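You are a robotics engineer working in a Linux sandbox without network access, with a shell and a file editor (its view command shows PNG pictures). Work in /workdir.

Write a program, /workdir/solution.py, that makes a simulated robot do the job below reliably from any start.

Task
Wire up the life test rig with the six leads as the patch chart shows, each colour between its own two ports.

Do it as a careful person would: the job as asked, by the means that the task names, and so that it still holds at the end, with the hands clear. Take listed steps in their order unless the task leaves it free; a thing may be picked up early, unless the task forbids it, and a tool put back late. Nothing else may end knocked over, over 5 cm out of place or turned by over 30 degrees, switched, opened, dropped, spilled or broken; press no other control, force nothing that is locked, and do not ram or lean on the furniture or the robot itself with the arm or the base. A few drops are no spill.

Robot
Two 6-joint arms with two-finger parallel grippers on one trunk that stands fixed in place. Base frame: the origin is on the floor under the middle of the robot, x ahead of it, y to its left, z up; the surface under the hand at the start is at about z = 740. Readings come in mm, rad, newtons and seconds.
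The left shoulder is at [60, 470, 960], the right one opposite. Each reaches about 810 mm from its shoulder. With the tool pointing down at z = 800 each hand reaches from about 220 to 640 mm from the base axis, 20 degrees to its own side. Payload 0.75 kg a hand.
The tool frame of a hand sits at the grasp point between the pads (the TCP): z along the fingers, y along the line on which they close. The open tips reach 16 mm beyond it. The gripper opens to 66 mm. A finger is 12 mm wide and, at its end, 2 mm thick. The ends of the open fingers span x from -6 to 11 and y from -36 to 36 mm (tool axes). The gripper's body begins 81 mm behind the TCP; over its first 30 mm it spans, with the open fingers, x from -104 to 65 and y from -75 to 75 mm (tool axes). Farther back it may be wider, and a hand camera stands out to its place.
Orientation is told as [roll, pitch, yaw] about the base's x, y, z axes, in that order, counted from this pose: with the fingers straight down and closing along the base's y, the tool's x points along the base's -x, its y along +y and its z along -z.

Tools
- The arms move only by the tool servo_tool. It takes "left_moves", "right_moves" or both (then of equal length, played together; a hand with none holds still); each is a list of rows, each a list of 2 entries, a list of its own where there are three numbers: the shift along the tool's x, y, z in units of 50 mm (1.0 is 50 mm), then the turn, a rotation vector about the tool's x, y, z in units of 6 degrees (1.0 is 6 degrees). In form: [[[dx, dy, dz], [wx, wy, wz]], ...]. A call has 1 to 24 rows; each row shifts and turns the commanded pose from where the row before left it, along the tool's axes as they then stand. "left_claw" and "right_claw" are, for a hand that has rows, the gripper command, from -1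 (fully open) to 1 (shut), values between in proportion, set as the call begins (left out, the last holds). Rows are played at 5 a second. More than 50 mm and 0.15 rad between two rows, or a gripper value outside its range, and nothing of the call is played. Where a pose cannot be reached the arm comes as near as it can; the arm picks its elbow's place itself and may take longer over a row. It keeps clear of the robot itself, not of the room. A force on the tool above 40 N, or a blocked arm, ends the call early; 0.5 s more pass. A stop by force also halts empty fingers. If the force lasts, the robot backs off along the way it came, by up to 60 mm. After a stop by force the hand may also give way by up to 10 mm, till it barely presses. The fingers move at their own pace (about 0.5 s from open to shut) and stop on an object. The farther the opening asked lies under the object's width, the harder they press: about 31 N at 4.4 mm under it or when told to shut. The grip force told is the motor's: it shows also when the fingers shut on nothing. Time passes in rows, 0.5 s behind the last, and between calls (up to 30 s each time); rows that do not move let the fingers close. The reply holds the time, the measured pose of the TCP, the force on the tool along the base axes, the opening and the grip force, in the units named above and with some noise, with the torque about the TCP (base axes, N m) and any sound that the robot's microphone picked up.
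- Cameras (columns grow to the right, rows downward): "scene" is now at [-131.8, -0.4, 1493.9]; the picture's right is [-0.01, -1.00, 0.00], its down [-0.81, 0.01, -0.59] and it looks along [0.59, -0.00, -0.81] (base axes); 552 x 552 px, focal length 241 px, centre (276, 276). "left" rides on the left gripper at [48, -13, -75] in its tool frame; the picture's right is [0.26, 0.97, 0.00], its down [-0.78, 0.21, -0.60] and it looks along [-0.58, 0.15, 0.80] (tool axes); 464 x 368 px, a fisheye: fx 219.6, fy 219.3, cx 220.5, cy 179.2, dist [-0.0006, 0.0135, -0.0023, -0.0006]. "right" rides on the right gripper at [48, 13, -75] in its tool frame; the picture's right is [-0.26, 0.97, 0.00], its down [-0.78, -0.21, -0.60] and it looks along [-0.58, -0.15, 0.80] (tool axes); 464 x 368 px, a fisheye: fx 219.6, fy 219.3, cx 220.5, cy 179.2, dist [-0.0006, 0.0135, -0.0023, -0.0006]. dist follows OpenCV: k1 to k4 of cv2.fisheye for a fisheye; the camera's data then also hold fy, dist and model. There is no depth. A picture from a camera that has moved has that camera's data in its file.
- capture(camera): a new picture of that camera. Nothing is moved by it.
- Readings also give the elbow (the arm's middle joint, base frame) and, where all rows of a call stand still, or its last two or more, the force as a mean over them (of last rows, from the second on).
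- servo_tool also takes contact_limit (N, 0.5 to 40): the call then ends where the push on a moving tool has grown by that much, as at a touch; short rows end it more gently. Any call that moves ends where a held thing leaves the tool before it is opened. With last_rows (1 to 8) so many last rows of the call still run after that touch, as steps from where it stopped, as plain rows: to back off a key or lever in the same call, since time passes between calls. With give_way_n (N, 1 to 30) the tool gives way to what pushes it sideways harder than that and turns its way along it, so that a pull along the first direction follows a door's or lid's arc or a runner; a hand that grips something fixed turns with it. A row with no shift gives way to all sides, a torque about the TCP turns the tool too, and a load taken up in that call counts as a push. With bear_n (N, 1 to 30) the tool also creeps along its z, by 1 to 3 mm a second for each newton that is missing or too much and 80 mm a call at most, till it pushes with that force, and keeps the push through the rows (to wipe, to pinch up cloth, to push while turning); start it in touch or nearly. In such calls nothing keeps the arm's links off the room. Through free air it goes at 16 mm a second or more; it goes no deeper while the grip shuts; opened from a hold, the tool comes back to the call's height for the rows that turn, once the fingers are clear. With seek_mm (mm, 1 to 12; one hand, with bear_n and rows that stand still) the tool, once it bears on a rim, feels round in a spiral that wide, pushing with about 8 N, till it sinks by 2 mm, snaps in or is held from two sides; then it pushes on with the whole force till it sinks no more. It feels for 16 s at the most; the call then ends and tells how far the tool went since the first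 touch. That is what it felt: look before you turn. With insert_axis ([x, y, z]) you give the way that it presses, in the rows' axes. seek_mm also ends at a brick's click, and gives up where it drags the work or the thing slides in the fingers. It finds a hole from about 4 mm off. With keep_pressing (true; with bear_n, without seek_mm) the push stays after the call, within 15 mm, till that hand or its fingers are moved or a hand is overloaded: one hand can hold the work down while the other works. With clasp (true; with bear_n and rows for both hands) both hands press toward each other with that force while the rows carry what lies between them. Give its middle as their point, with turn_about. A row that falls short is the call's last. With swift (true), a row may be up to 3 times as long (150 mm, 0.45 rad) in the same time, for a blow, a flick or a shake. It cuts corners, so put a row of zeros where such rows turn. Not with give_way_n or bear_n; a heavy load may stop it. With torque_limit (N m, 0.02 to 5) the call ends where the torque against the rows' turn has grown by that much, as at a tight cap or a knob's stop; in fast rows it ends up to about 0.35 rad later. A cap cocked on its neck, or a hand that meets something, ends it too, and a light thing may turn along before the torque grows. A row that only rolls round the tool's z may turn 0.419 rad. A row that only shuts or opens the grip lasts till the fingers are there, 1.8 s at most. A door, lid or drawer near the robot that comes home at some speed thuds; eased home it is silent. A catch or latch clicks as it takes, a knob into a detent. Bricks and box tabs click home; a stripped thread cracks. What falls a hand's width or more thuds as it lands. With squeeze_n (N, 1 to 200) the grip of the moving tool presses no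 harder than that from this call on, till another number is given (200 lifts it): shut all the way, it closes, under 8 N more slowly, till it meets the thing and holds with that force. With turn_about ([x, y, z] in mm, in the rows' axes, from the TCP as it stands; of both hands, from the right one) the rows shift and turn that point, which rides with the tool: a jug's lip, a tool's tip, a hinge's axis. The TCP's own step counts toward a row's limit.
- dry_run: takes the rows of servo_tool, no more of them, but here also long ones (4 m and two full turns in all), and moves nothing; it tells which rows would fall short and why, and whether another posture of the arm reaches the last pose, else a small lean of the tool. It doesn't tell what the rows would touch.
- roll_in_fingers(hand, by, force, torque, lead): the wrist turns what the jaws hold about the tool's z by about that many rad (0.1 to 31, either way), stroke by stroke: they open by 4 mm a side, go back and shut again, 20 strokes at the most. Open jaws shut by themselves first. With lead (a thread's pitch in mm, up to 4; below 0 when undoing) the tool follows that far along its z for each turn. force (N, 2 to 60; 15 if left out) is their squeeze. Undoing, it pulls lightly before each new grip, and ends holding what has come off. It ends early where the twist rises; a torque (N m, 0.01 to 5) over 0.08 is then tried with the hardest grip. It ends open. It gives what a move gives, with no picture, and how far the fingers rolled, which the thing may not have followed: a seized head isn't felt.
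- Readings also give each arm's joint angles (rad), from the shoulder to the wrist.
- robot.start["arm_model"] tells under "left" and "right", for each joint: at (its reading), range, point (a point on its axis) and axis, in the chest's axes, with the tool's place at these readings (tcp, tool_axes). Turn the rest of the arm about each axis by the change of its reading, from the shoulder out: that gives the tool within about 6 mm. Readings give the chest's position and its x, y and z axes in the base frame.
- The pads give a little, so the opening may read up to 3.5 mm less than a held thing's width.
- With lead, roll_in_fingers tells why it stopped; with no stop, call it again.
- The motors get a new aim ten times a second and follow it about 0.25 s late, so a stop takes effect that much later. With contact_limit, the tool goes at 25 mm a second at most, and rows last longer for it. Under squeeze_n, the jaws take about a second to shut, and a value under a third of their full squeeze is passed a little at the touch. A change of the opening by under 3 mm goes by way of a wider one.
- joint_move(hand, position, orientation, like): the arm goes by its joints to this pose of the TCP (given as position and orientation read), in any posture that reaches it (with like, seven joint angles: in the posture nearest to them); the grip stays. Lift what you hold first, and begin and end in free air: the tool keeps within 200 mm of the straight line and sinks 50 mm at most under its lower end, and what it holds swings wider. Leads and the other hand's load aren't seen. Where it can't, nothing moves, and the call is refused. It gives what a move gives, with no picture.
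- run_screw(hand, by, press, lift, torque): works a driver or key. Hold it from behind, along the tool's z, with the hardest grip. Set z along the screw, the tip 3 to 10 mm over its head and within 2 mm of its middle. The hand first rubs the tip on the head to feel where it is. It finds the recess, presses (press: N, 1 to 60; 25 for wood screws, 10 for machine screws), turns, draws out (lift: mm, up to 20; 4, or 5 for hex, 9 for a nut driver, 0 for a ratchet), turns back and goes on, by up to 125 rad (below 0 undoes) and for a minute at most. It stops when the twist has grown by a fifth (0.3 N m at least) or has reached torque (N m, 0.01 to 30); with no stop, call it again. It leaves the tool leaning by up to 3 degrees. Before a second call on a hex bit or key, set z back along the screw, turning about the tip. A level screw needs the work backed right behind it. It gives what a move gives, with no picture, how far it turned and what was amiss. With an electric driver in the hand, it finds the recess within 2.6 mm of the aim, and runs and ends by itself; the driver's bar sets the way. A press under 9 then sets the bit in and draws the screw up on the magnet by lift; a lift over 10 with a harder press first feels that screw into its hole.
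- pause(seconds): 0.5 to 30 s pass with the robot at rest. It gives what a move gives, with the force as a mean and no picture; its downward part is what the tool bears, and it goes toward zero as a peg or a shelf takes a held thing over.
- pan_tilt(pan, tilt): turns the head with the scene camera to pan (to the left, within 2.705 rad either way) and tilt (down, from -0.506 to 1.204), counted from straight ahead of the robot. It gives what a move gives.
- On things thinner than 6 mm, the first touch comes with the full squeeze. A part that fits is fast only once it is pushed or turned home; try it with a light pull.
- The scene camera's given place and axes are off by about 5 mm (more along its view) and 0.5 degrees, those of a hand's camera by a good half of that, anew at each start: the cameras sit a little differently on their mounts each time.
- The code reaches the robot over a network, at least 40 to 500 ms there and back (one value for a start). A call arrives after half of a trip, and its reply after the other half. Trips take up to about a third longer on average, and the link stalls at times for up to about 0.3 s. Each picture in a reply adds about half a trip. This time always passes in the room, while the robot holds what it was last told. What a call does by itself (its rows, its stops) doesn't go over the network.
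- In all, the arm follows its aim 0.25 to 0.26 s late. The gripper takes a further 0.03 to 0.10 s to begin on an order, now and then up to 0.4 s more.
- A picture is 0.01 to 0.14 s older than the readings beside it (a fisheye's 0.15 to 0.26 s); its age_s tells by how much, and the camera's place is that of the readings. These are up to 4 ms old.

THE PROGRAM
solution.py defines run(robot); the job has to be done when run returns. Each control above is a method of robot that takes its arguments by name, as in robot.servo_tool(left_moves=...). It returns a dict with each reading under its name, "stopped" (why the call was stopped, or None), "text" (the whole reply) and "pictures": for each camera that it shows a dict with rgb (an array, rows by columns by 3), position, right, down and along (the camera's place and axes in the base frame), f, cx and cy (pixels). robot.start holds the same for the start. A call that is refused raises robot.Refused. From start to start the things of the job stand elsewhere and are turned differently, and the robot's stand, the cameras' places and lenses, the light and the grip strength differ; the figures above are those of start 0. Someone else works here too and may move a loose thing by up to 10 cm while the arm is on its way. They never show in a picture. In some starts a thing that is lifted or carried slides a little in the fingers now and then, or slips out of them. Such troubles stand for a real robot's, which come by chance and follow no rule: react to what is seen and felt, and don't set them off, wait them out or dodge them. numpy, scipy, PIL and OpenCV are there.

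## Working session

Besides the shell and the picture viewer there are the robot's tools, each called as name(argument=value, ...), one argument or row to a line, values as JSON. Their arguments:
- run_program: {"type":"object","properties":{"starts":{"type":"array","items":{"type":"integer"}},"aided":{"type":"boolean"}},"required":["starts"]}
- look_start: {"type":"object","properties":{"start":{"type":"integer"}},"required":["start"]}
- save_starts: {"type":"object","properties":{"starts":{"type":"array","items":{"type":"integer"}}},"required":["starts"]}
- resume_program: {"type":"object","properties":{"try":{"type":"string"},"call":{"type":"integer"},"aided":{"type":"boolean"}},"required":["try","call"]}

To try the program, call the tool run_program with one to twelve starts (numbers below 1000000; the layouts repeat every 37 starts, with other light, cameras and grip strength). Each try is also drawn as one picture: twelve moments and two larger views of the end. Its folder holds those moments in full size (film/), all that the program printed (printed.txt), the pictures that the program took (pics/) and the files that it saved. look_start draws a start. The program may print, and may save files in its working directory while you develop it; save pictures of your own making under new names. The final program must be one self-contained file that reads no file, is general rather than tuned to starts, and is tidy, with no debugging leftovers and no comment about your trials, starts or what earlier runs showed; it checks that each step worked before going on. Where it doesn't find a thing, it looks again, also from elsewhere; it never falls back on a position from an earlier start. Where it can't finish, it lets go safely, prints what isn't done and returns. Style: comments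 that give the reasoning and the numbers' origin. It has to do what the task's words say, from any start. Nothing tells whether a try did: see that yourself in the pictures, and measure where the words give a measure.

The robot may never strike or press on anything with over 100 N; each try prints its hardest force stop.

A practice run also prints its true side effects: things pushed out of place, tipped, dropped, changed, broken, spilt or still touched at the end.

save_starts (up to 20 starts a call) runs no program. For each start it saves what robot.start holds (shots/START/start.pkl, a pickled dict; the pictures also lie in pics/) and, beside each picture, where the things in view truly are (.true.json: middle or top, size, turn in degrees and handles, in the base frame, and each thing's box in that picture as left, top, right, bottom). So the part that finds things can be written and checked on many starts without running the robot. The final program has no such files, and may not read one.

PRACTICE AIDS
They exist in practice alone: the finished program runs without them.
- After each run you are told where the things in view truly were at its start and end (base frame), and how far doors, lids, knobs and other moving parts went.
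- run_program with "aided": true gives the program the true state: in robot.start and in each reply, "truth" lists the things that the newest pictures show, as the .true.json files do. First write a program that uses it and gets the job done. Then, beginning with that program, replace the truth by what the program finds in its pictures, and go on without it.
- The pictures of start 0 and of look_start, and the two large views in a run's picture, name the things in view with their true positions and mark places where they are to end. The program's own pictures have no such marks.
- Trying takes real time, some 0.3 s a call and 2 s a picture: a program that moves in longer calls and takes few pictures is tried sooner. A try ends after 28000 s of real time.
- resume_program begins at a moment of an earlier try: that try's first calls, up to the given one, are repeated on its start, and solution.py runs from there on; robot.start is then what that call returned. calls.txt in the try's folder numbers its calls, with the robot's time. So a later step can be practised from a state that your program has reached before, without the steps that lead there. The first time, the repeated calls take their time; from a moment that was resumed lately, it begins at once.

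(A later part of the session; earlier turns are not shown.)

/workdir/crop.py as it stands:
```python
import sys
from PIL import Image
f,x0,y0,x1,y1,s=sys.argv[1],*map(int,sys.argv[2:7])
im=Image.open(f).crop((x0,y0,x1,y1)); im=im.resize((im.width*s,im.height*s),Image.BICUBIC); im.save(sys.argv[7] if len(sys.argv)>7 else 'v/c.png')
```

```bash
cd /workdir; cat > solution.py <<'E'
import numpy as np, time, pickle, os, sys
from scipy.spatial.transform import Rotation as Rot
R0=np.diag([-1.,1,-1])
def Rof(o): return Rot.from_euler('xyz',o).as_matrix()@R0
def run(robot):
    print(os.getcwd(), sys.version, [a for a in dir(robot) if not a.startswith('_')])
    S={'r':robot.start}
    print(robot.start.keys())
    log=[]
    def call(name,**k):
        t=time.time(); r=getattr(robot,name)(**k); 
        print(name, 'real %.1f'%(time.time()-t), 'pics',list(r.get('pictures',{}).keys()), r.get('stopped'))
        log.append((name,k,r))
        if 'left_position' in r: S['r']=r
        return r
    def go(h,p,o,**k):
        r=S['r']; p0=np.array(r[h+'_position']); Ra=Rof(r[h+'_orientation']); Rb=Rof(o)
        w=Rot.from_matrix(Ra.T@Rb).as_rotvec(); d=np.array(p)-p0
        n=int(max(np.linalg.norm(d)/35,np.linalg.norm(w)/0.12))+1
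        rows=[];R=Ra
        for i in range(n):
            rows.append([list(R.T@d/n/50),list(w/n/np.radians(6))]); R=R@Rot.from_rotvec(w/n).as_matrix()
        r=call('servo_tool',**{h+'_moves':rows},**k)
        print('  want',p,o,'got',r[h+'_position'],r[h+'_orientation'],r[h+'_ft_force'],r['clock'])
        return r
    r=go('left',[300,330,950],[0,0,0]); print(r['text']); print(r.keys())
    r=go('right',[450,-20,900],[0,0,0])
    r=call('capture',camera='right'); print(r['text']); print(r.keys())
    r=go('right',[560,-20,900],[0,0,0])
    r=go('right',[430,-20,860],[0,0.3,0])
    r=go('right',[400,-250,950],[0,0,0])
    r=go('left',[333,328,800],[0,0.7,-0.19])
    r=go('left',[333,328,800],[0,0.7,-0.19])
    r=go('left',[333,328,800],[0,0.7,-0.19],left_claw=0.0)
    r=go('left',[333,328,800],[0,0.7,-0.19],left_claw=1.0)
    r=call('pause',seconds=0.5); print(r['text'])
    r=call('pan_tilt',pan=0,tilt=0.85); print(r['text'])
    r=call('dry_run',left_moves=[[[0,0,-1],[0,0,0]]]); print(r['text'], r.keys())
    r=call('joint_move',hand='left',position=[330,300,900],orientation=[0,0,0]); print(r['text'])
    r=call('capture',camera='scene')
    print(r.get('truth'))
    pickle.dump(log,open('log.pkl','wb'))
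E
```

```text
(no output)
```

run_program(
  starts=[0],
  aided=true,
)

```text
start 0: the program ran to its end; ended at 18 s after 15 calls; force stops 1, the hardest at 40 N; side effects: none; picture: runs/003_start0/film.png
truly, at the start (base frame, mm): red lead middle [570.0, 244.0, 743.0]; red plug middle [445.0, 282.0, 746.0], turned -98.0 degrees; red plug middle [443.0, 243.0, 747.0], turned -100.0 degrees; green lead middle [640.0, -418.0, 743.0]; green plug middle [516.0, -451.0, 747.0], turned -68.0 degrees; green plug middle [531.0, -486.0, 746.0], turned -67.0 degrees; black lead middle [549.0, -299.0, 743.0]; black plug middle [442.0, -224.0, 746.0], turned -110.0 degrees; black plug middle [430.0, -260.0, 746.0], turned -110.0 degrees; yellow lead middle [459.0, 324.0, 743.0]; yellow plug middle [338.0, 367.0, 746.0], turned -101.0 degrees; yellow plug middle [331.0, 330.0, 746.0], turned -101.0 degrees; blue lead middle [454.0, 206.0, 743.0]; blue plug middle [326.0, 209.0, 746.0], turned -79.0 degrees; blue plug middle [331.0, 171.0, 746.0], turned -80.0 degrees; white lead middle [537.0, -406.0, 743.0]
truly, at the end (base frame, mm): red lead middle [570.0, 244.0, 743.0]; red plug middle [445.0, 282.0, 746.0], turned -98.0 degrees; red plug middle [443.0, 243.0, 747.0], turned -100.0 degrees; green lead middle [640.0, -418.0, 743.0]; green plug middle [516.0, -451.0, 747.0], turned -68.0 degrees; green plug middle [531.0, -486.0, 746.0], turned -67.0 degrees; black lead middle [549.0, -299.0, 743.0]; black plug middle [442.0, -224.0, 746.0], turned -110.0 degrees; black plug middle [430.0, -260.0, 746.0], turned -110.0 degrees; yellow lead middle [459.0, 324.0, 743.0]; yellow plug middle [338.0, 367.0, 746.0], turned -101.0 degrees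; yellow plug middle [331.0, 330.0, 746.0], turned -101.0 degrees; blue lead middle [454.0, 206.0, 743.0]; blue plug middle [326.0, 209.0, 746.0], turned -79.0 degrees; blue plug middle [331.0, 171.0, 746.0], turned -80.0 degrees; white lead middle [537.0, -406.0, 743.0]
ne
[{'name': 'red lead', 'centre': [570.0, 244.0, 743.0], 'corners': [[658.0, 246.0, 742.0], [470.0, 279.0, 746.0], [468.0, 239.0, 747.0], [656.0, 219.0, 742.0]], 'top_z': 747.0}, {'name': 'red plug', 'centre': [445.0, 282.0, 746.0], 'size': [13.0, 13.0, 54.0], 'yaw': -98.0, 'tilt': 90, 'foot_top_z': [740.0, 753.0]}, {'name': 'red plug', 'centre': [443.0, 243.0, 747.0], 'size': [13.0, 13.0, 54.0], 'yaw': -100.0, 'tilt': 89, 'foot_top_z': [740.0, 753.0]}, {'name': 'green lead', 'centre': [640.0, -418.0, 743.0], 'corners': [[726.0, -396.0, 742.0], [715.0, -371.0, 742.0], [539.0, -442.0, 747.0], [554.0, -476.0, 746.0]], 'top_z': 747.0}, {'name': 'green plug', 'centre': [516.0, -451.0, 747.0], 'size': [13.0, 13.0, 54.0], 'yaw': -68.0, 'tilt': 90, 'foot_top_z': [740.0, 753.0]}, {'name': 'green plug', 'centre': [531.0, -486.0, 746.0], 'size': [13.0, 13.0, 54.0], 'yaw': -67.0, 'tilt': 90, 'foot_top_z': [740.0, 753.0]}, {'name': 'black lead', 'centre': [549.0, -299.0, 743.0], 'corners': [[629.0, -331.0, 742.0], [466.0, -233.0, 746.0], [453.0, -269.0, 746.0], [619.0, -356.0, 742.0]], 'top_z': 747.0}, {'name': 'black plug', 'centre': [442.0, -224.0, 746.0], 'size': [13.0, 13.0, 54.0], 'yaw': -110.0, 'tilt': 90, 'foot_top_z': [740.0, 753.0]}, {'name': 'black plug', 'centre': [430.0, -260.0, 746.0], 'size': [13.0, 13.0, 54.0], 'yaw': -110.0, 'tilt': 90, 'foot_top_z': [740.0, 753.0]}, {'name': 'yellow lead', 'centre': [459.0, 324.0, 743.0], 'corners': [[550.0, 319.0, 742.0], [363.0, 362.0, 746.0], [355.0, 325.0, 746.0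], [542.0, 290.0, 742.0]], 'top_z': 747.0}, {'name': 'yellow plug', 'centre': [338.0, 367.0, 746.0], 'size': [13.0, 13.0, 54.0], 'yaw': -101.0, 'tilt': 90, 'foot_top_z': [740.0, 753.0]}, {'name': 'yellow plug', 'centre': [331.0, 330.0, 746.0], 'size': [13.0, 13.0, 54.0], 'yaw': -101.0, 'tilt': 90, 'foot_top_z': [740.0, 753.0]}, {'name': 'blue lead', 'centre': [454.0, 206.0, 743.0], 'corners': [[543.0, 199.0, 742.0], [536.0, 227.0, 742.0], [350.0, 213.0, 746.0], [356.0, 176.0, 746.0]], 'top_z': 747.0}, {'name': 'blue plug', 'centre': [326.0, 209.0, 746.0], 'size': [13.0, 13.0, 54.0], 'yaw': -79.0, 'tilt': 90, 'foot_top_z': [740.0, 753.0]}, {'name': 'blue plug', 'centre': [331.0, 171.0, 746.0], 'size': [13.0, 13.0, 54.0], 'yaw': -80.0, 'tilt': 90, 'foot_top_z': [740.0, 753.0]}, {'name': 'white lead', 'centre': [537.0, -406.0, 743.0], 'corners': [[625.0, -414.0, 742.0], [442.0, -364.0, 746.0], [433.0, -402.0, 746.0], [619.0, -440.0, 742.0]], 'top_z': 747.0}]
```

```bash
cd /workdir; ls -R runs/003_start0; cut -c1-260 runs/003_start0/printed.txt; cat runs/003_start0/calls.txt | cut -c1-200
```

```text
runs/003_start0:
calls.txt
film
film.png
log.pkl
pics
printed.txt
solution.py

runs/003_start0/film:
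00_0s.png
01_0s.png
02_6s.png
03_6s.png
04_11s.png
05_11s.png
06_18s.png
07_18s.png
08_18s.png
09_18s.png
10_18s.png
11_18s.png

runs/003_start0/pics:
000_left.json
000_left.png
000_right.json
000_right.png
000_scene.json
000_scene.png
003_right.json
003_right.png
018_scene.json
018_scene.png
/workdir/runs/003_start0 3.13.15 (main, Aug  5 2026, 12:25:43) [GCC 15.3.0] ['Refused', 'start']
dict_keys(['stopped', 'text', 'clock', 'left_position', 'left_orientation', 'left_ft_force', 'left_ft_torque', 'left_opening', 'left_grasp_force', 'left_joint angles', 'left_elbow', 'right_position', 'right_orientation', 'right_ft_force', 'right_ft_torque', 'r
servo_tool real 1.7 pics [] None
  want [300, 330, 950] [0, 0, 0] got [299.8, 327.8, 947.5] [-0.002, 0.014, 0.0] [8.4, -5.3, 0.6] 2.4
clock: 2.4
left_position: [299.8, 327.8, 947.5]
left_orientation: [-0.002, 0.014, 0.0]
left_ft_force: [8.4, -5.3, 0.6]
left_ft_torque: [0.19, 0.13, 0.0]
left_opening: 66.1
left_grasp_force: 0.0
left_joint angles: [0.529, -0.176, 0.0, 2.154, 0.01, 1.178, 0.525]
left_elbow: [64.4, 464.4, 1266.2]
right_position: [354.2, -223.2, 1036.7]
right_orientation: [-0.005, 0.007, 0.003]
right_ft_force: [1.9, 0.2, 0.9]
right_ft_torque: [0.07, 0.11, 0.02]
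right_opening: 66.1
right_grasp_force: 0.2
right_joint angles: [0.698, 0.091, 0.0, 1.538, 0.002, 1.524, 0.695]
right_elbow: [126.3, -412.7, 1253.1]
left joints allow a turn about the tool's z of: [3.491, -2.443]
chest position: [0.0, -0.1, 959.9]
chest axes: [[1.0, 0.0, 0.0], [0.0, 1.0, 0.0], [0.0, 0.0, 1.0]]
head pan, tilt: [-0.007, 0.942]
dict_keys(['stopped', 'text', 'clock', 'left_position', 'left_orientation', 'left_ft_force', 'left_ft_torque', 'left_opening', 'left_grasp_force', 'left_joint angles', 'left_elbow', 'right_position', 'right_orientation', 'right_ft_force', 'right_ft_torque', 'r
servo_tool real 2.2 pics [] None
  want [450, -20, 900] [0, 0, 0] got [448.9, -28.4, 908.6] [0.005, -0.005, 0.002] [-6.2, -7.5, 0.7] 4.6
capture real 1.9 pics ['right'] None
taken
dict_keys(['stopped', 'text', 'taken', 'truth', 'pictures'])
servo_tool real 0.6 pics [] None
  want [560, -20, 900] [0, 0, 0] got [448.0, -28.6, 910.3] [0.005, -0.005, 0.002] [-9.0, -10.7, 2.4] 5.5
servo_tool real 1.2 pics [] stopped in row 2 (right hand): the force on the tool passed its limit at 40 N (the readings are from after the stop); the commanded pose is now the measured one
  want [430, -20, 860] [0, 0.3, 0] got [441.4, -34.9, 892.0] [-0.044, 0.046, 0.002] [-13.0, -16.5, -2.9] 6.6
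servo_tool real 1.6 pics [] None
  want [400, -250, 950] [0, 0, 0] got [403.2, -244.1, 946.4] [0.02, -0.011, 0.003] [11.2, 8.4, 1.0] 8.7
servo_tool real 1.7 pics [] None
  want [333, 328, 800] [0, 0.7, -0.19] got [332.0, 326.8, 801.2] [0.002, 0.689, -0.192] [-9.5, 3.5, 2.8] 10.5
servo_tool real 0.9 pics [] None
  want [333, 328, 800] [0, 0.7, -0.19] got [334.3, 327.4, 798.8] [-0.004, 0.707, -0.196] [-10.5, 3.7, 3.0] 11.4
servo_tool real 1.5 pics [] None
  want [333, 328, 800] [0, 0.7, -0.19] got [333.9, 328.0, 797.8] [0.002, 0.705, -0.187] [5.1, -2.4, 0.1] 12.7
servo_tool real 1.0 pics [] None
  want [333, 328, 800] [0, 0.7, -0.19] got [333.0, 328.3, 797.4] [0.001, 0.707, -0.185] [6.1, -3.4, -2.7] 13.9
pause real 0.9 pics [] None
clock: 15.0
left_position: [332.9, 328.4, 797.5]
left_orientation: [0.001, 0.707, -0.185]
left_ft_force: [6.3, -1.5, -2.4]
left_mean force: [5.86, -2.7, -2.68]
left_ft_torque: [-0.03, -0.11, 0.02]
left_opening: 0.0
left_grasp_force: 24.1
left_joint angles: [0.393, 0.635, 0.0, 1.744, 0.133, 1.463, 0.143]
left_elbow: [269.3, 384.6, 1167.8]
right_position: [400.8, -247.3, 944.0]
right_orientation: [0.016, -0.002, -0.002]
right_ft_force: [8.6, 6.1, -0.2]
right_mean force: [9.34, 6.62, -0.73]
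right_ft_torque: [-0.15, 0.16, 0.0]
right_opening: 66.1
right_grasp_force: 0.1
right_joint angles: [0.572, 0.211, 0.0, 1.689, 0.014, 1.23, 0.569]
right_elbow: [160.1, -402.9, 1243.1]
chest position: [0.0, -0.1, 959.9]
chest axes: [[1.0, 0.0, 0.0], [0.0, 1.0, 0.0], [0.0, 0.0, 1.0]]
head pan, tilt: [-0.007, 0.942]
stops so far: 1, the hardest at 40 N
pan_tilt real 0.8 pics [] None
clock: 16.2
left_position: [332.7, 328.5, 797.5]
left_orientation: [0.002, 0.709, -0.185]
left_ft_force: [6.9, -2.6, -1.6]
left_ft_torque: [0.03, -0.03, 0.02]
left_opening: 0.0
left_grasp_force: 24.4
left_joint angles: [0.393, 0.635, 0.0, 1.744, 0.133, 1.463, 0.143]
left_elbow: [267.5, 382.7, 1168.1]
right_position: [400.5, -247.4, 944.3]
right_orientation: [0.016, -0.002, -0.002]
right_ft_force: [8.2, 6.7, -1.2]
right_ft_torque: [-0.13, 0.12, -0.04]
right_opening: 66.1
right_grasp_force: 0.1
right_joint angles: [0.572, 0.209, 0.0, 1.689, 0.014, 1.23, 0.569]
right_elbow: [163.6, -406.1, 1241.6]
chest position: [0.0, -0.1, 959.9]
chest axes: [[1.0, 0.0, 0.0], [0.0, 1.0, 0.0], [0.0, 0.0, 1.0]]
head pan, tilt: [0.002, 0.848]
stops so far: 1, the hardest at 40 N
dry_run real 0.2 pics [] None
every row is in reach dict_keys(['stopped', 'text', 'every row is in reach', 'truth', 'pictures'])
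joint_move real 1.1 pics [] None
clock: 17.7
left_position: [328.3, 301.3, 890.5]
left_orientation: [0.014, 0.03, 0.005]
left_ft_force: [10.0, -4.8, -0.9]
left_ft_torque: [0.08, 0.25, -0.03]
left_opening: 0.0
left_grasp_force: 24.0
left_joint angles: [0.559, 0.049, 0.0, 2.112, 0.005, 1.016, 0.559]
left_elbow: [122.8, 428.3, 1260.4]
right_position: [400.4, -247.4, 944.4]
right_orientation: [0.018, -0.002, -0.002]
right_ft_force: [7.4, 5.0, -0.4]
right_ft_torque: [-0.08, 0.11, -0.02]
right_opening: 66.1
right_grasp_force: 0.1
right_joint angles: [0.572, 0.209, 0.0, 1.691, 0.014, 1.23, 0.569]
right_elbow: [160.7, -404.1, 1241.4]
chest position: [0.0, -0.1, 959.9]
chest axes: [[1.0, 0.0, 0.0], [0.0, 1.0, 0.0], [0.0, 0.0, 1.0]]
head pan, tilt: [0.002, 0.848]
stops so far: 1, the hardest at 40 N
capture real 1.6 pics ['scene'] None
[{'name': 'red lead', 'centre': [570.0, 244.0, 743.0], 'corners': [[658.0, 246.0, 742.0], [470.0, 279.0, 746.0], [468.0, 239.0, 747.0], [656.0, 219.0, 742.0]], 'top_z': 747.0}, {'name': 'red plug', 'centre': [445.0, 282.0, 746.0], 'size': [13.0, 13.0, 54.0], '
1 2.4 s servo_tool
2 4.6 s servo_tool
3 4.7 s capture
4 5.5 s servo_tool
5 6.6 s servo_tool
6 8.7 s servo_tool
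7 10.5 s servo_tool
8 11.4 s servo_tool
9 12.7 s servo_tool
10 13.9 s servo_tool
11 15.0 s pause
12 16.2 s pan_tilt
13 16.2 s dry_run
14 17.7 s joint_move
15 17.7 s capture
```

View /workdir/runs/003_start0/film.png

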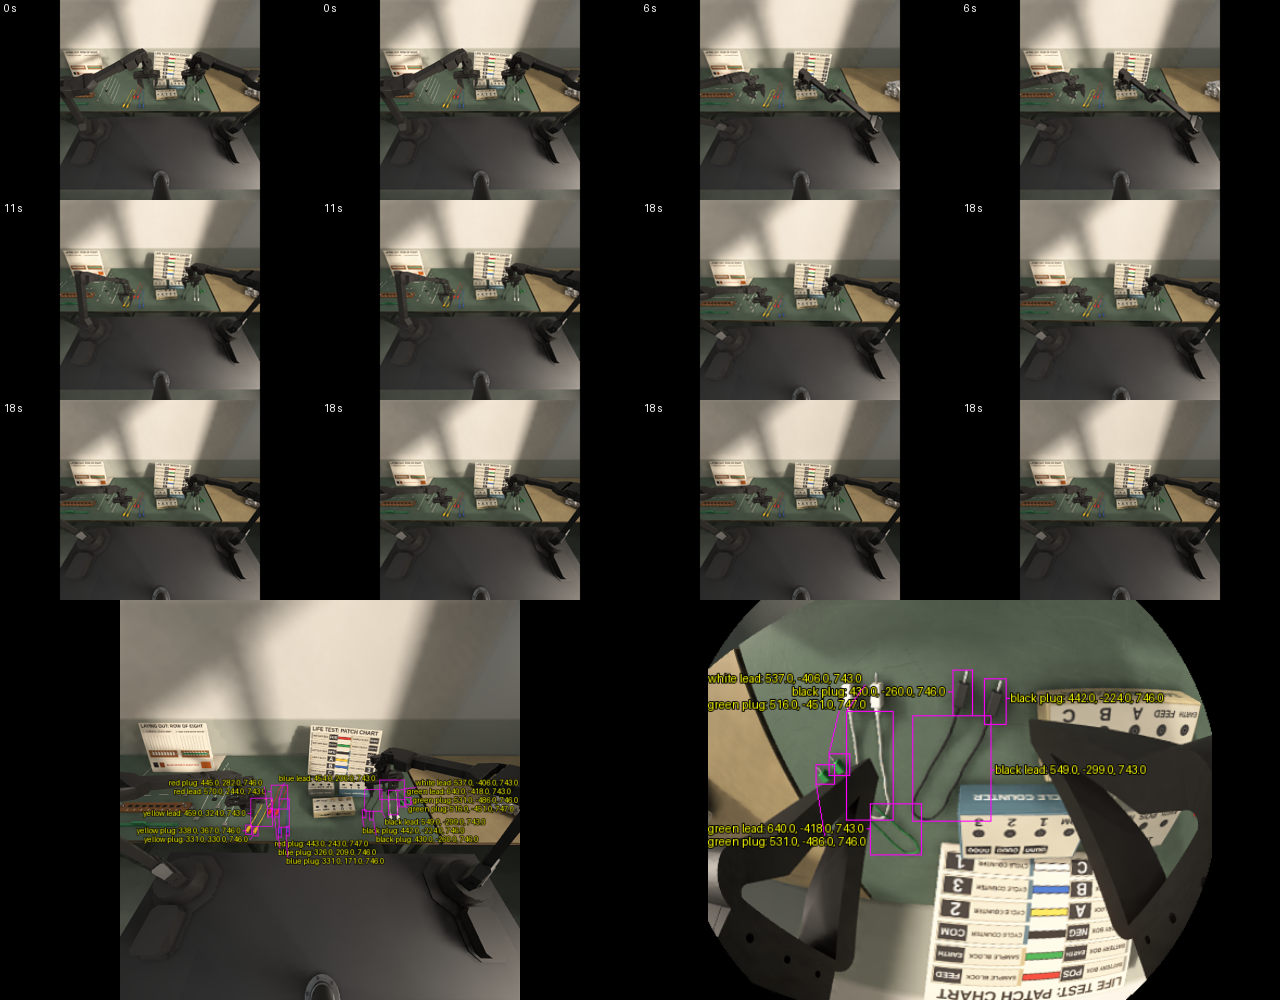

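```bash
cd /workdir; cat > lib0.py <<'E'
import numpy as np, cv2, pickle, json
from scipy.spatial.transform import Rotation as Rot
def camR(p): return np.array([p['right'],p['down'],p['along']],float).T
def project(p,X):
    X=np.asarray(X,float); v=(X-np.array(p['position']))@camR(p)
    if p.get('model')=='fisheye':
        r=np.hypot(v[...,0],v[...,1])+1e-9; th=np.arctan2(r,v[...,2]); k=p['dist']
        t=th*(1+k[0]*th**2+k[1]*th**4+k[2]*th**6+k[3]*th**8)
        return np.stack([p['cx']+p['f']*t*v[...,0]/r,p['cy']+p['fy']*t*v[...,1]/r],-1)
    return np.stack([p['cx']+p['f']*v[...,0]/v[...,2],p['cy']+p['f']*v[...,1]/v[...,2]],-1)
def ray(p,uv):
    uv=np.asarray(uv,float)
    a=(uv[...,0]-p['cx'])/p['f']; b=(uv[...,1]-p['cy'])/p.get('fy',p['f'])
    if p.get('model')=='fisheye':
        t=np.hypot(a,b)+1e-12; th=t.copy(); k=p['dist']
        for _ in range(8): th=t/(1+k[0]*th**2+k[1]*th**4+k[2]*th**6+k[3]*th**8)
        v=np.stack([np.sin(th)*a/t,np.sin(th)*b/t,np.cos(th)],-1)
    else:
        v=np.stack([a,b,np.ones_like(a)],-1); v/=np.linalg.norm(v,axis=-1,keepdims=True)
    return v@camR(p).T
def onz(p,uv,z):
    d=ray(p,uv); o=np.array(p['position']); return o+d*((z-o[2])/d[...,2:3])
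def ortho(p,z,x0,x1,y0,y1,s):
    xs=np.arange(x1,x0,-1/s); ys=np.arange(y1,y0,-1/s)
    X=np.stack(np.broadcast_arrays(xs[:,None],ys[None,:],z),-1)
    uv=project(p,X).astype(np.float32)
    return cv2.remap(p['rgb'],uv[...,0],uv[...,1],cv2.INTER_CUBIC)
def save(f,im): cv2.imwrite(f,im[...,::-1] if im.ndim==3 else im)
E
python3 -c "
from lib0 import *
ims=[]
for s in range(24):
    d=pickle.load(open(f'shots/{s}/start.pkl','rb'))
    im=ortho(d['pictures']['scene'],780,150,850,-650,700,1/3).copy()
    for x in range(200,850,100): im[int((850-x)/3),::4]=255
    for y in range(-600,700,100): im[::4,int((700-y)/3)]=255
    cv2.putText(im,str(s),(5,20),0,0.7,(255,255,0),2)
    ims.append(im)
save('v/a.png',np.vstack([np.hstack(ims[i:i+4]) for i in range(0,24,4)]))
"; python3 crop.py runs/003_start0/pics/003_right.png 0 0 464 368 3 v/c.png
```

```text
(no output)
```

View /workdir/v/a.png

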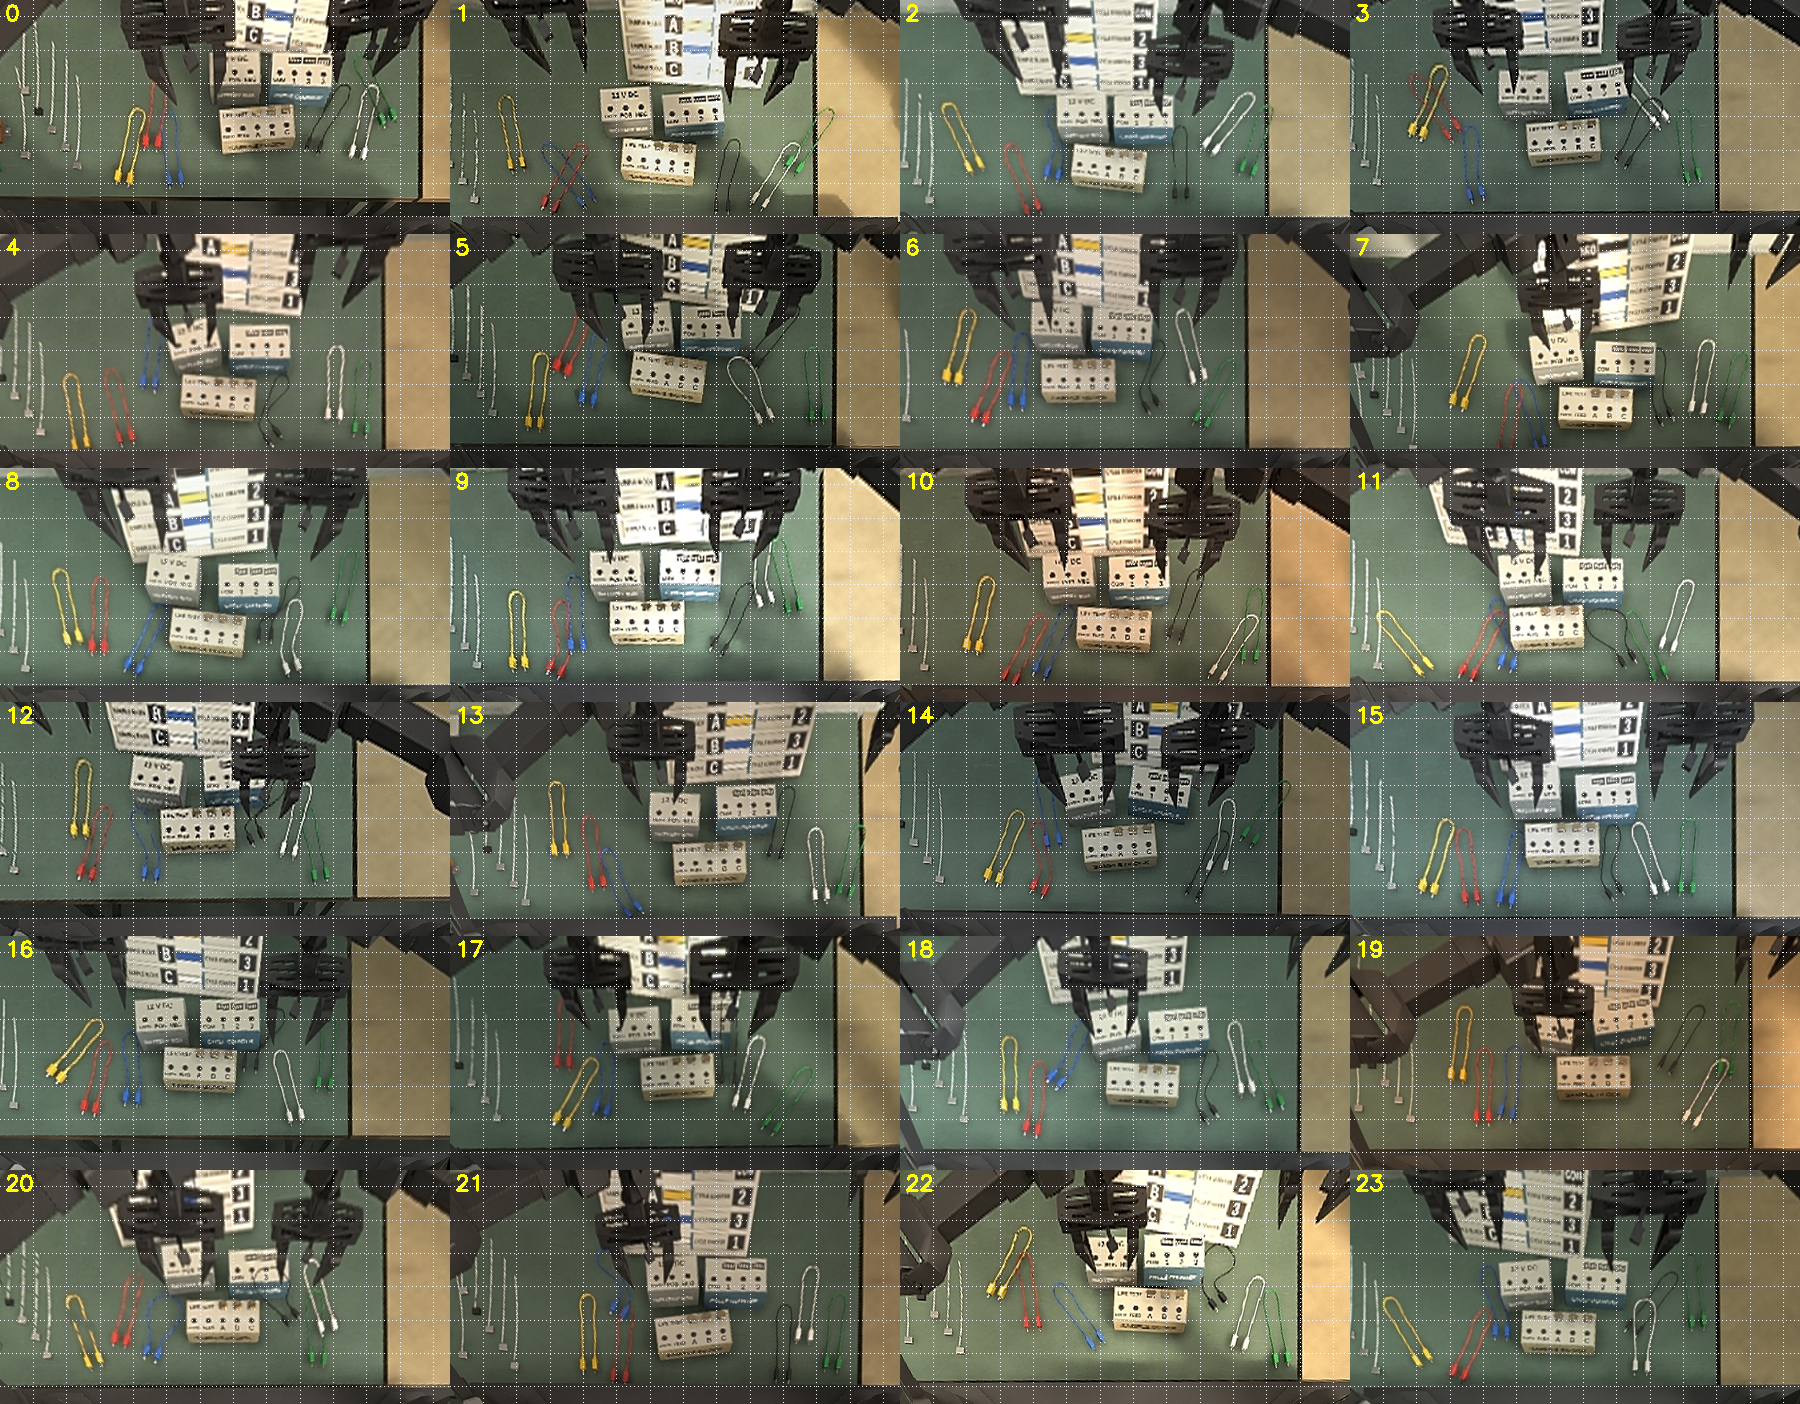

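View /workdir/v/c.png

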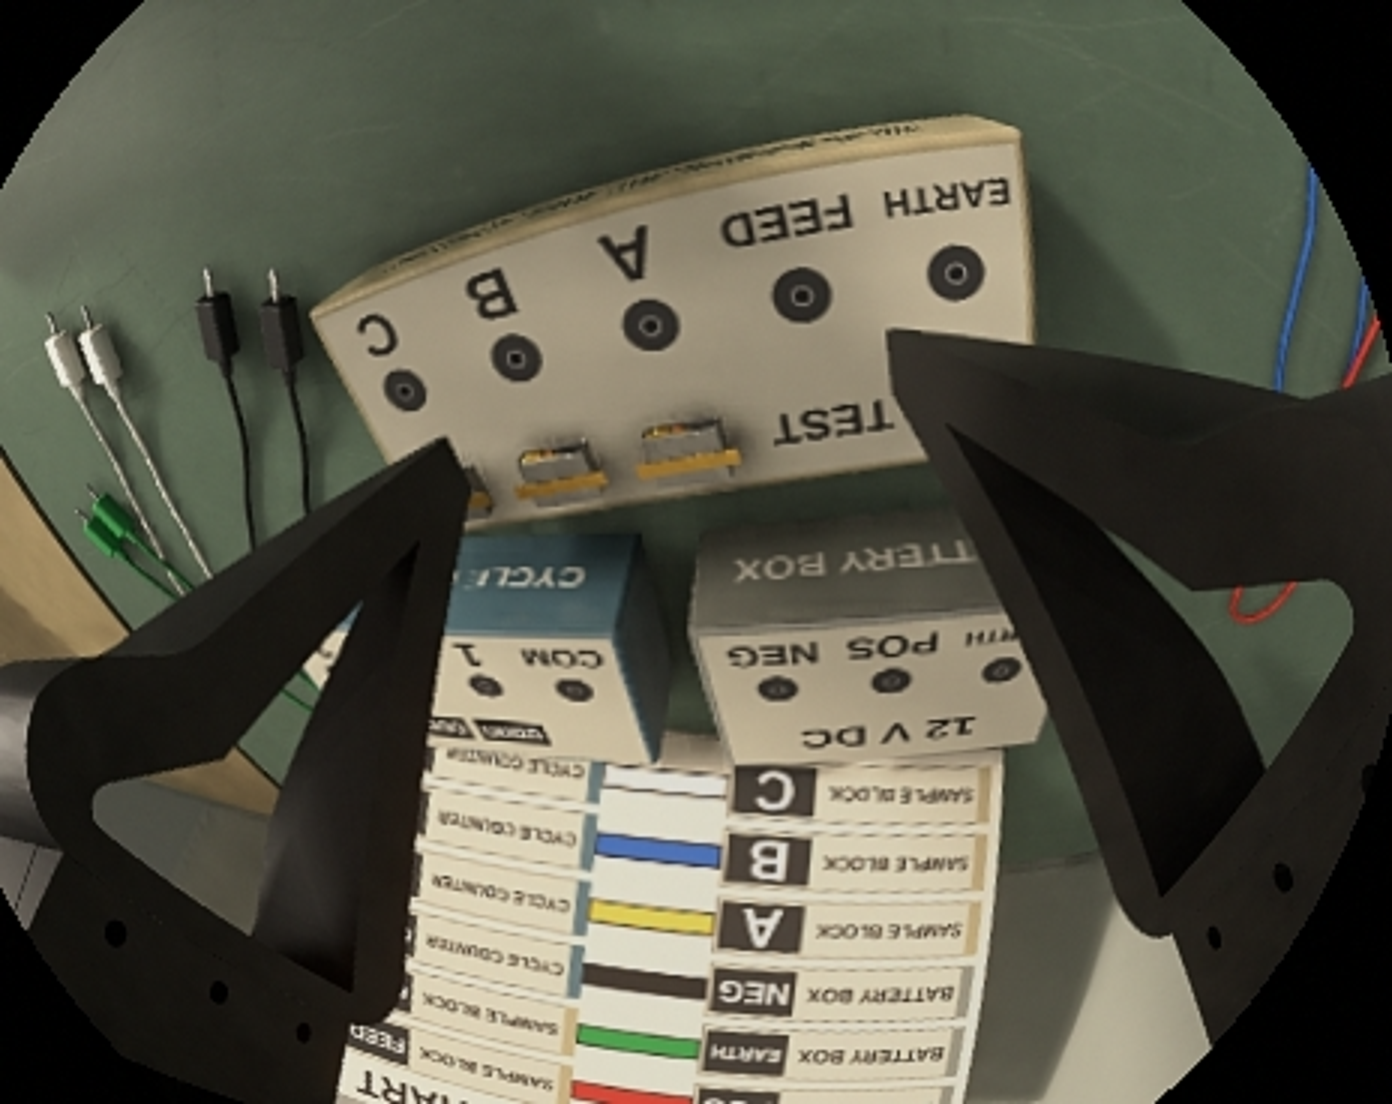

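```bash
cd /workdir; python3 -c "
import pickle
L=pickle.load(open('runs/003_start0/log.pkl','rb'))
for i in (1,3,4): print(L[i][2]['text']);print()
" | grep -v -E "^(left_|chest|head)"
cat > kin.py <<'E'
import numpy as np
from scipy.spatial.transform import Rotation as Rot
from lib0 import *
R0=np.diag([-1.,1,-1]); D=np.radians
def Rx(a): c,s=np.cos(a),np.sin(a); return np.array([[1,0,0],[0,c,-s],[0,s,c]])
def Ry(a): c,s=np.cos(a),np.sin(a); return np.array([[c,0,s],[0,1,0],[-s,0,c]])
def Rz(a): c,s=np.cos(a),np.sin(a); return np.array([[c,-s,0],[s,c,0],[0,0,1]])
def Rof(o): return Rz(o[2])@Ry(o[1])@Rx(o[0])@R0
def rotvec(R): return Rot.from_matrix(R).as_rotvec()
def rotm(w): return Rot.from_rotvec(w).as_matrix()
def wrap(a): return (a+np.pi)%(2*np.pi)-np.pi
L1,L2,L3,OFF=305.9,300.,199.7,np.arctan2(60,300)
class Arm:
    def __init__(s,rb,h):
        s.rb=rb; s.h=h; s.sg=1 if h=='right' else -1; s.S=np.array([60,-470*s.sg,960.]); s.sync()
    def sync(s): s.cp,s.cR=s.p,s.R
    def get(s,k): return s.rb.last[s.h+'_'+k]
    @property
    def p(s): return np.array(s.get('position'))
    @property
    def R(s): return Rof(s.get('orientation'))
    @property
    def q(s):
        j=s.get('joint angles'); return np.array([s.sg*j[0],j[1],j[3],s.sg*j[4],j[5],s.sg*j[6]])
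    def fk(s,q):
        A=Rz(q[0]); E=s.S+A@Ry(q[1]+OFF)[:,2]*L1; F=A@Ry(q[1]+q[2]); W=E+F[:,2]*L2
        R=F@Rz(q[3])@Ry(q[4])@Rz(q[5]); return W+R[:,2]*L3,R
    def base(s,W):
        d=W-s.S; r=np.linalg.norm(d)
        if r>L1+L2-1 or r<100: return None
        a=np.arccos((L1**2+r*r-L2**2)/(2*L1*r)); e=np.pi-np.arccos((L1**2+L2**2-r*r)/(2*L1*L2))
        return np.array([np.arctan2(d[1],d[0]),np.arccos(d[2]/r)-a-OFF,e+OFF])
    def ik(s,p,R,near=None):
        b=s.base(p-R[:,2]*L3)
        if b is None: return None
        M=(Rz(b[0])@Ry(b[1]+b[2])).T@R
        th=np.arccos(np.clip(M[2,2],-1,1)); ph=np.arctan2(M[1,2],M[0,2]); ta=np.arctan2(M[2,1],-M[2,0])
        c=[np.r_[b,ph,th,ta],np.r_[b,wrap(ph+np.pi),-th,wrap(ta+np.pi)]]
        n=np.zeros(6) if near is None else near
        return min(c,key=lambda q:abs(q[3]-n[3]))
    def with_wrist(s,p,w,q0):
        q=np.r_[q0[:3],w]
        for _ in range(30):
            e=p-s.fk(q)[0]
            if np.linalg.norm(e)<0.05: return q
            J=np.array([(s.fk(q+1e-4*np.eye(6)[i])[0]-(p-e))/1e-4 for i in range(3)]).T
            d=np.linalg.solve(J.T@J+25*np.eye(3),J.T@e); q[:3]+=d*min(1,0.3/np.abs(d).max())
        return None
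    def play(s,poses,claw=None,**k):
        r=None
        for i in range(0,len(poses),24):
            rows=[]
            for p,R in poses[i:i+24]:
                rows.append([list(s.cR.T@(p-s.cp)/50),list(rotvec(s.cR.T@R)/D(6))]); s.cp,s.cR=np.array(p,float),R
            if claw is not None: k[s.h+'_claw']=claw
            r=s.rb.call('servo_tool',**{s.h+'_moves':rows},**k)
            if r['stopped']: s.sync(); break
        return r
    def line(s,p,R=None,step=30,**k):
        p=np.array(p,float); R=s.cR if R is None else R
        w=rotvec(s.cR.T@R); d=p-s.cp; n=int(max(np.linalg.norm(d)/step,np.linalg.norm(w)/0.12))+1
        return s.play([(s.cp+d*i/n,s.cR@rotm(w*i/n)) for i in range(1,n+1)],**k)
    def go(s,p,R,step=30,**k):
        p=np.array(p,float); q0=s.ik(s.cp,s.cR,s.q); q1=s.ik(p,R)
        assert q1 is not None,'reach'
        n=int(max(np.linalg.norm(p-s.cp)/step,np.abs(q1-q0).sum()/0.14))+1
        while True:
            P=[]; q=q0
            for i in range(1,n+1):
                qi=q0+(q1-q0)*i/n
                q=s.with_wrist(s.cp+(p-s.cp)*i/n,qi[3:],qi)
                P.append(s.fk(qi if q is None else q))
            Q=[(s.cp,s.cR)]+P
            if all(np.linalg.norm(a[0]-b[0])<48 and np.linalg.norm(rotvec(a[1].T@b[1]))<0.145 for a,b in zip(Q,Q[1:])): break
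            n+=2
        return s.play(P,**k)
    def settle(s,p,R,n=2):
        for i in range(n):
            s.line(s.cp+(p-s.p)*0.8,rotm(0.8*rotvec(R@s.R.T))@s.cR)
    def claw(s,mm,**k): return s.play([(s.cp,s.cR)],claw=1-mm/33,**k)
class RB:
    def __init__(s,robot):
        s.robot=robot; s.last=robot.start; s.log=[]; s.pics=[]; s.L=Arm(s,'left'); s.R=Arm(s,'right')
    def call(s,name,**k):
        r=getattr(s.robot,name)(**k)
        if 'left_position' in r:
            s.last=r
            for a in (s.L,s.R):
                if a.h+'_moves' in k:
                    print(f"[{r['clock']}] {a.h} n={len(k[a.h+'_moves'])} cmd",a.cp.round(1),'err',(a.p-a.cp).round(1),np.degrees(rotvec(a.R@a.cR.T)).round(1),'F',a.get('ft_force'),'op',a.get('opening'),a.get('grasp_force'),'q',a.q.round(2),r['stopped'] or '')
            ex=[l for l in r['text'].split('\n') if not l.startswith(('left_','right_','chest','head','clock','left joints','right joints','stops so'))]
            if ex: print('    ',ex)
        s.log.append((name,k,{a:b for a,b in r.items() if a!='pictures'}))
        return r
    def cap(s,c,tag=''):
        r=s.call('capture',camera=c); p=dict(r['pictures'][c]); p['tag']=tag; p['cam']=c; p['truth']=r.get('truth'); p['state']={k:v for k,v in s.last.items() if k not in('pictures','truth','text')}
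        s.pics.append(p); print('pic',len(s.pics)-1,c,tag); return p
    def dump(s): pickle.dump((s.log,s.pics),open('log.pkl','wb'))
E
cat > solution.py <<'E'
import sys; sys.path.insert(0,'/workdir')
from kin import *
def run(robot):
    rb=RB(robot); L,R=rb.L,rb.R
    try:
        print(L.fk(L.q)[0],L.p,R.fk(R.q)[0],R.p)
        L.go([330,100,900],Rof([0,0,0]))
        R.go([330,-130,980],Rof([0,-D(55),D(80)])); rb.cap('right','side')
        L.claw(13); rb.cap('right','side13');
        L.go([330,100,900],Rof([0,0,D(-90)])); rb.cap('right','front');rb.cap('scene','side')
        L.go([330,100,900],Rof([0,0,D(90)])); rb.cap('right','back');rb.cap('scene','side')
        L.go([300,400,950],Rof([0,0,0]),claw=-1)
        for p,o in [([430,-60,880],[0,0,0]),([500,-100,870],[0,0,0.5]),([480,-160,900],[0,0.1,0]),([540,-140,880],[0,-0.3,0.4]),([560,-140,850],[0,-D(45),0.55]),([450,-100,830],[0,-D(45),0.7])]:
            R.go(p,Rof(o)); rb.cap('right','rig')
        R.go([300,-400,950],Rof([0,0,0]))
        rb.cap('scene','clear')
        for p,o in [([430,60,880],[0,0,0]),([500,100,870],[0,0,-0.5]),([540,100,880],[0,-0.3,-0.4]),([560,80,850],[0,-D(45),-0.65]),([450,0,830],[0,-D(45),-0.85])]:
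            L.go(p,Rof(o)); rb.cap('left','rig')
        L.go([333,330,850],Rof([0,0,-0.19])); rb.cap('left','plug')
        L.go([333,330,820],Rof([0,D(35),-0.19]),claw=0); rb.cap('left','plug')
        L.line([333,330,785]); rb.cap('left','plug')
    finally: rb.dump()
E
cat > sheet.py <<'E'
import sys,glob
from lib0 import *
def last(): return sorted(glob.glob('/workdir/runs/*'),key=lambda s:int(s.split('/')[-1].split('_')[0]))[-1]
def load(run=None):
    if run is None or run=='-': run=last()
    elif not run.startswith('/'): run=glob.glob(f'/workdir/runs/{int(run):03d}_*')[0]
    return pickle.load(open(run+'/log.pkl','rb'))
def sheet(ims,cols,f='v/a.png'):
    h=max(i.shape[0] for i in ims); w=max(i.shape[1] for i in ims); rows=(len(ims)+cols-1)//cols
    W=np.zeros((rows*h,cols*w,3),np.uint8)
    for k,i in enumerate(ims): W[k//cols*h:k//cols*h+i.shape[0],k%cols*w:k%cols*w+i.shape[1]]=i
    save(f,W)
if __name__=='__main__':
    log,pics=load(sys.argv[1]); sc=float(sys.argv[2]); cols=int(sys.argv[3])
    idx=[]
    for a in sys.argv[4:]:
        idx+=list(range(*map(int,a.split(':')))) if ':' in a else [int(a)]
    ims=[]
    for i in idx:
        if i>=len(pics): break
        im=pics[i]['rgb']
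        if pics[i]['cam']=='scene':
            c=project(pics[i],[450,0,780]).astype(int); im=cv2.resize(im[max(0,c[1]-110):max(0,c[1]-110)+184,max(0,c[0]-116):max(0,c[0]-116)+232],None,fx=2,fy=2,interpolation=cv2.INTER_CUBIC)
        else: im=im[::-1,::-1]
        im=cv2.resize(im,None,fx=sc,fy=sc,interpolation=cv2.INTER_CUBIC)
        cv2.putText(im,f"{i} {pics[i]['cam']} {pics[i]['tag']}",(5,18),0,0.55,(255,255,0),2); ims.append(im)
    sheet(ims,cols)
E
```

```text
clock: 4.6
right_position: [448.9, -28.4, 908.6]
right_orientation: [0.005, -0.005, 0.002]
right_ft_force: [-6.2, -7.5, 0.7]
right_ft_torque: [0.09, -0.12, 0.02]
right_opening: 66.1
right_grasp_force: 0.0
right_joint angles: [0.848, 1.096, 0.0, 0.26, 0.0, 1.78, 0.846]
right_elbow: [253.8, -248.2, 1043.7]
right hand out of reach, approached as far as the arm can: row 8 (row 8: the arm is stretched; short by 9.0 mm and 0.0 rad)
right joints allow a turn about the tool's z of: [2.094, -3.84]

clock: 5.5
right_position: [448.0, -28.6, 910.3]
right_orientation: [0.005, -0.005, 0.002]
right_ft_force: [-9.0, -10.7, 2.4]
right_ft_torque: [0.24, -0.19, 0.02]
right_opening: 66.1
right_grasp_force: 0.0
right_joint angles: [0.85, 1.087, 0.0, 0.271, 0.0, 1.777, 0.848]
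right_elbow: [256.1, -253.8, 1045.2]
right hand out of reach, approached as far as the arm can: row 1 (row 1: the arm is stretched; short by 26.0 mm and 0.0 rad)
right joints allow a turn about the tool's z of: [2.094, -3.84]

clock: 6.6
right_position: [441.4, -34.9, 892.0]
right_orientation: [-0.044, 0.046, 0.002]
right_ft_force: [-13.0, -16.5, -2.9]
right_ft_torque: [-0.06, 0.12, 0.0]
right_opening: 66.1
right_grasp_force: 0.2
right_joint angles: [0.85, 1.126, 0.0, 0.258, 0.005, 1.822, 0.846]
right_elbow: [252.9, -246.4, 1034.6]
right hand out of reach, approached as far as the arm can: row 1 (row 1: the arm is stretched; short by 16.0 mm and 0.087 rad)
right joints allow a turn about the tool's z of: [2.094, -3.84]
stops so far: 1, the hardest at 40 N
stopped in row 2 (right hand): the force on the tool passed its limit at 40 N (the readings are from after the stop); the commanded pose is now the measured one
```

run_program(
  starts=[0],
)

```text
start 0: the program ran to its end; ended at 92 s after 48 calls; force stops 0; side effects: none; picture: runs/004_start0/film.png
truly, at the start (base frame, mm): red lead middle [570.0, 244.0, 743.0]; red plug middle [445.0, 282.0, 746.0], turned -98.0 degrees; red plug middle [443.0, 243.0, 747.0], turned -100.0 degrees; green lead middle [640.0, -418.0, 743.0]; green plug middle [516.0, -451.0, 747.0], turned -68.0 degrees; green plug middle [531.0, -486.0, 746.0], turned -67.0 degrees; black lead middle [549.0, -299.0, 743.0]; black plug middle [442.0, -224.0, 746.0], turned -110.0 degrees; black plug middle [430.0, -260.0, 746.0], turned -110.0 degrees; yellow lead middle [459.0, 324.0, 743.0]; yellow plug middle [338.0, 367.0, 746.0], turned -101.0 degrees; yellow plug middle [331.0, 330.0, 746.0], turned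 -101.0 degrees; blue lead middle [454.0, 206.0, 743.0]; blue plug middle [326.0, 209.0, 746.0], turned -79.0 degrees; blue plug middle [331.0, 171.0, 746.0], turned -80.0 degrees; white lead middle [537.0, -406.0, 743.0]
truly, at the end (base frame, mm): red lead middle [570.0, 244.0, 743.0]; red plug middle [445.0, 282.0, 746.0], turned -98.0 degrees; red plug middle [443.0, 243.0, 747.0], turned -100.0 degrees; green lead middle [640.0, -418.0, 743.0]; green plug middle [516.0, -451.0, 747.0], turned -68.0 degrees; green plug middle [531.0, -486.0, 746.0], turned -67.0 degrees; black lead middle [549.0, -299.0, 743.0]; black plug middle [442.0, -224.0, 746.0], turned -110.0 degrees; black plug middle [430.0, -260.0, 746.0], turned -110.0 degrees; yellow lead middle [459.0, 324.0, 743.0]; yellow plug middle [338.0, 367.0, 746.0], turned -101.0 degrees; yellow plug middle [331.0, 330.0, 746.0], turned -101.0 degrees; blue lead middle [454.0, 206.0, 743.0]; blue plug middle [326.0, 209.0, 746.0], turned -79.0 degrees; blue plug middle [331.0, 171.0, 746.0], turned -80.0 degrees; white lead middle [537.0, -406.0, 743.0]
 
pic 7 right rig
[46.8] right n=8 cmd [ 480. -160.  900.] err [ -1.4   1.8 -16.2] [-1.   1.5  0.7] F [19.3, 13.8, 0.3] op 66.1 0.0 q [0.62 0.76 1.   0.06 1.5  0.6 ] 
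pic 8 right rig
[49.4] right n=9 cmd [ 540. -140.  880.] err [ -2.1  -0.9 -17.6] [-1.   1.9 -0.4] F [17.0, 13.2, -1.8] op 66.1 0.0 q [ 0.62  0.73  1.15 -0.07  1.01  0.26] 
pic 9 right rig
[52.5] right n=12 cmd [ 560. -140.  850.] err [ -3.7   0.7 -17.5] [-0.9  1.8  0.2] F [11.8, 9.9, -5.9] op 66.1 0.1 q [ 0.6   0.64  1.61 -0.18  0.15  0.2 ] 
pic 10 right rig
[57.4] right n=21 cmd [ 450. -100.  830.] err [  0.5  -1.5 -13.6] [-1.1  0.9  0.3] F [9.8, 6.8, -9.1] op 66.1 0.1 q [ 0.78  0.53  1.9   0.86 -0.07 -0.81] 
pic 11 right rig
[63.1] right n=24 cmd [ 344.1 -311.8  914.7] err [ 2.7  3.4 -3.1] [0.3 0.4 0.4] F [10.3, 5.6, -3.3] op 66.1 0.0 q [ 0.4  -0.09  2.23  0.26  0.81 -0.04] 
[65.7] right n=10 cmd [ 300. -400.  950.] err [ 1.3  2.4 -2.6] [0.3 0.5 0.5] F [6.3, 3.1, -3.9] op 66.1 0.0 q [ 0.28 -0.27  2.24  0.01  1.18  0.27] 
pic 12 scene clear
[71.2] left n=24 cmd [415.6  97.8 887.8] err [0.1 1.7 4.9] [-0.6 -0.1 -0.1] F [-11.4, 12.5, -1.8] op 66.0 0.0 q [-0.8   0.66  1.14 -0.01  1.38 -0.77] 
[72.4] left n=3 cmd [430.  60. 880.] err [0.2 2.  4.2] [-0.2  0.2  0.2] F [-12.0, 13.8, -1.6] op 66.0 0.0 q [-0.83  0.78  0.94 -0.    1.42 -0.83] 
pic 13 left rig
[75.2] left n=9 cmd [500. 100. 870.] err [-1.  -1.   4.1] [-0.3  0.1  0.2] F [-17.7, 15.2, -2.3] op 66.0 0.0 q [-0.7   0.92  0.72 -0.    1.5  -0.2 ] 
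pic 14 left rig
[77.5] left n=8 cmd [540. 100. 880.] err [ -3.9   0.5 -20.5] [ 0.9  1.9 -0.3] F [17.2, -15.3, -1.2] op 66.0 0.0 q [-0.68  0.82  0.97  0.08  1.09 -0.31] 
pic 15 left rig
[80.9] left n=13 cmd [560.  80. 850.] err [ -4.1  -0.  -15.2] [ 0.8  1.7 -0.1] F [10.4, -9.9, -4.3] op 66.0 0.2 q [-0.67  0.72  1.43  0.02  0.24 -0.04] 
pic 16 left rig
[82.8] left n=6 cmd [450.  -0. 830.] err [ -0.7   4.1 -17.1] [1.2 1.3 0.5] F [8.2, -11.7, -6.4] op 66.0 0.1 q [-0.88  0.7   1.56  0.22  0.13 -0.25] 
pic 17 left rig
[87.3] left n=19 cmd [333. 330. 850.] err [ 0.5 -2.5 -4.3] [-0.3  0.5 -0.4] F [9.2, -5.4, -5.7] op 66.0 0.1 q [-0.48  0.11  2.22 -0.01  0.82 -0.27] 
pic 18 left plug
[90.6] left n=13 cmd [333. 330. 820.] err [-2.1 -2.3  1.9] [-0.9 -0.5 -0.2] F [-10.7, 3.8, 1.7] op 33.1 0.1 q [-0.4   0.51  1.82 -0.13  1.4  -0.14] 
pic 19 left plug
[91.8] left n=2 cmd [333. 330. 785.] err [-1.2 -2.6  4.4] [-0.9 -0.2 -0.1] F [-4.0, 1.8, 4.0] op 33.1 0.0 q [-0.4   0.59  1.82 -0.13  1.33 -0.13] 
pic 20 left plug
```

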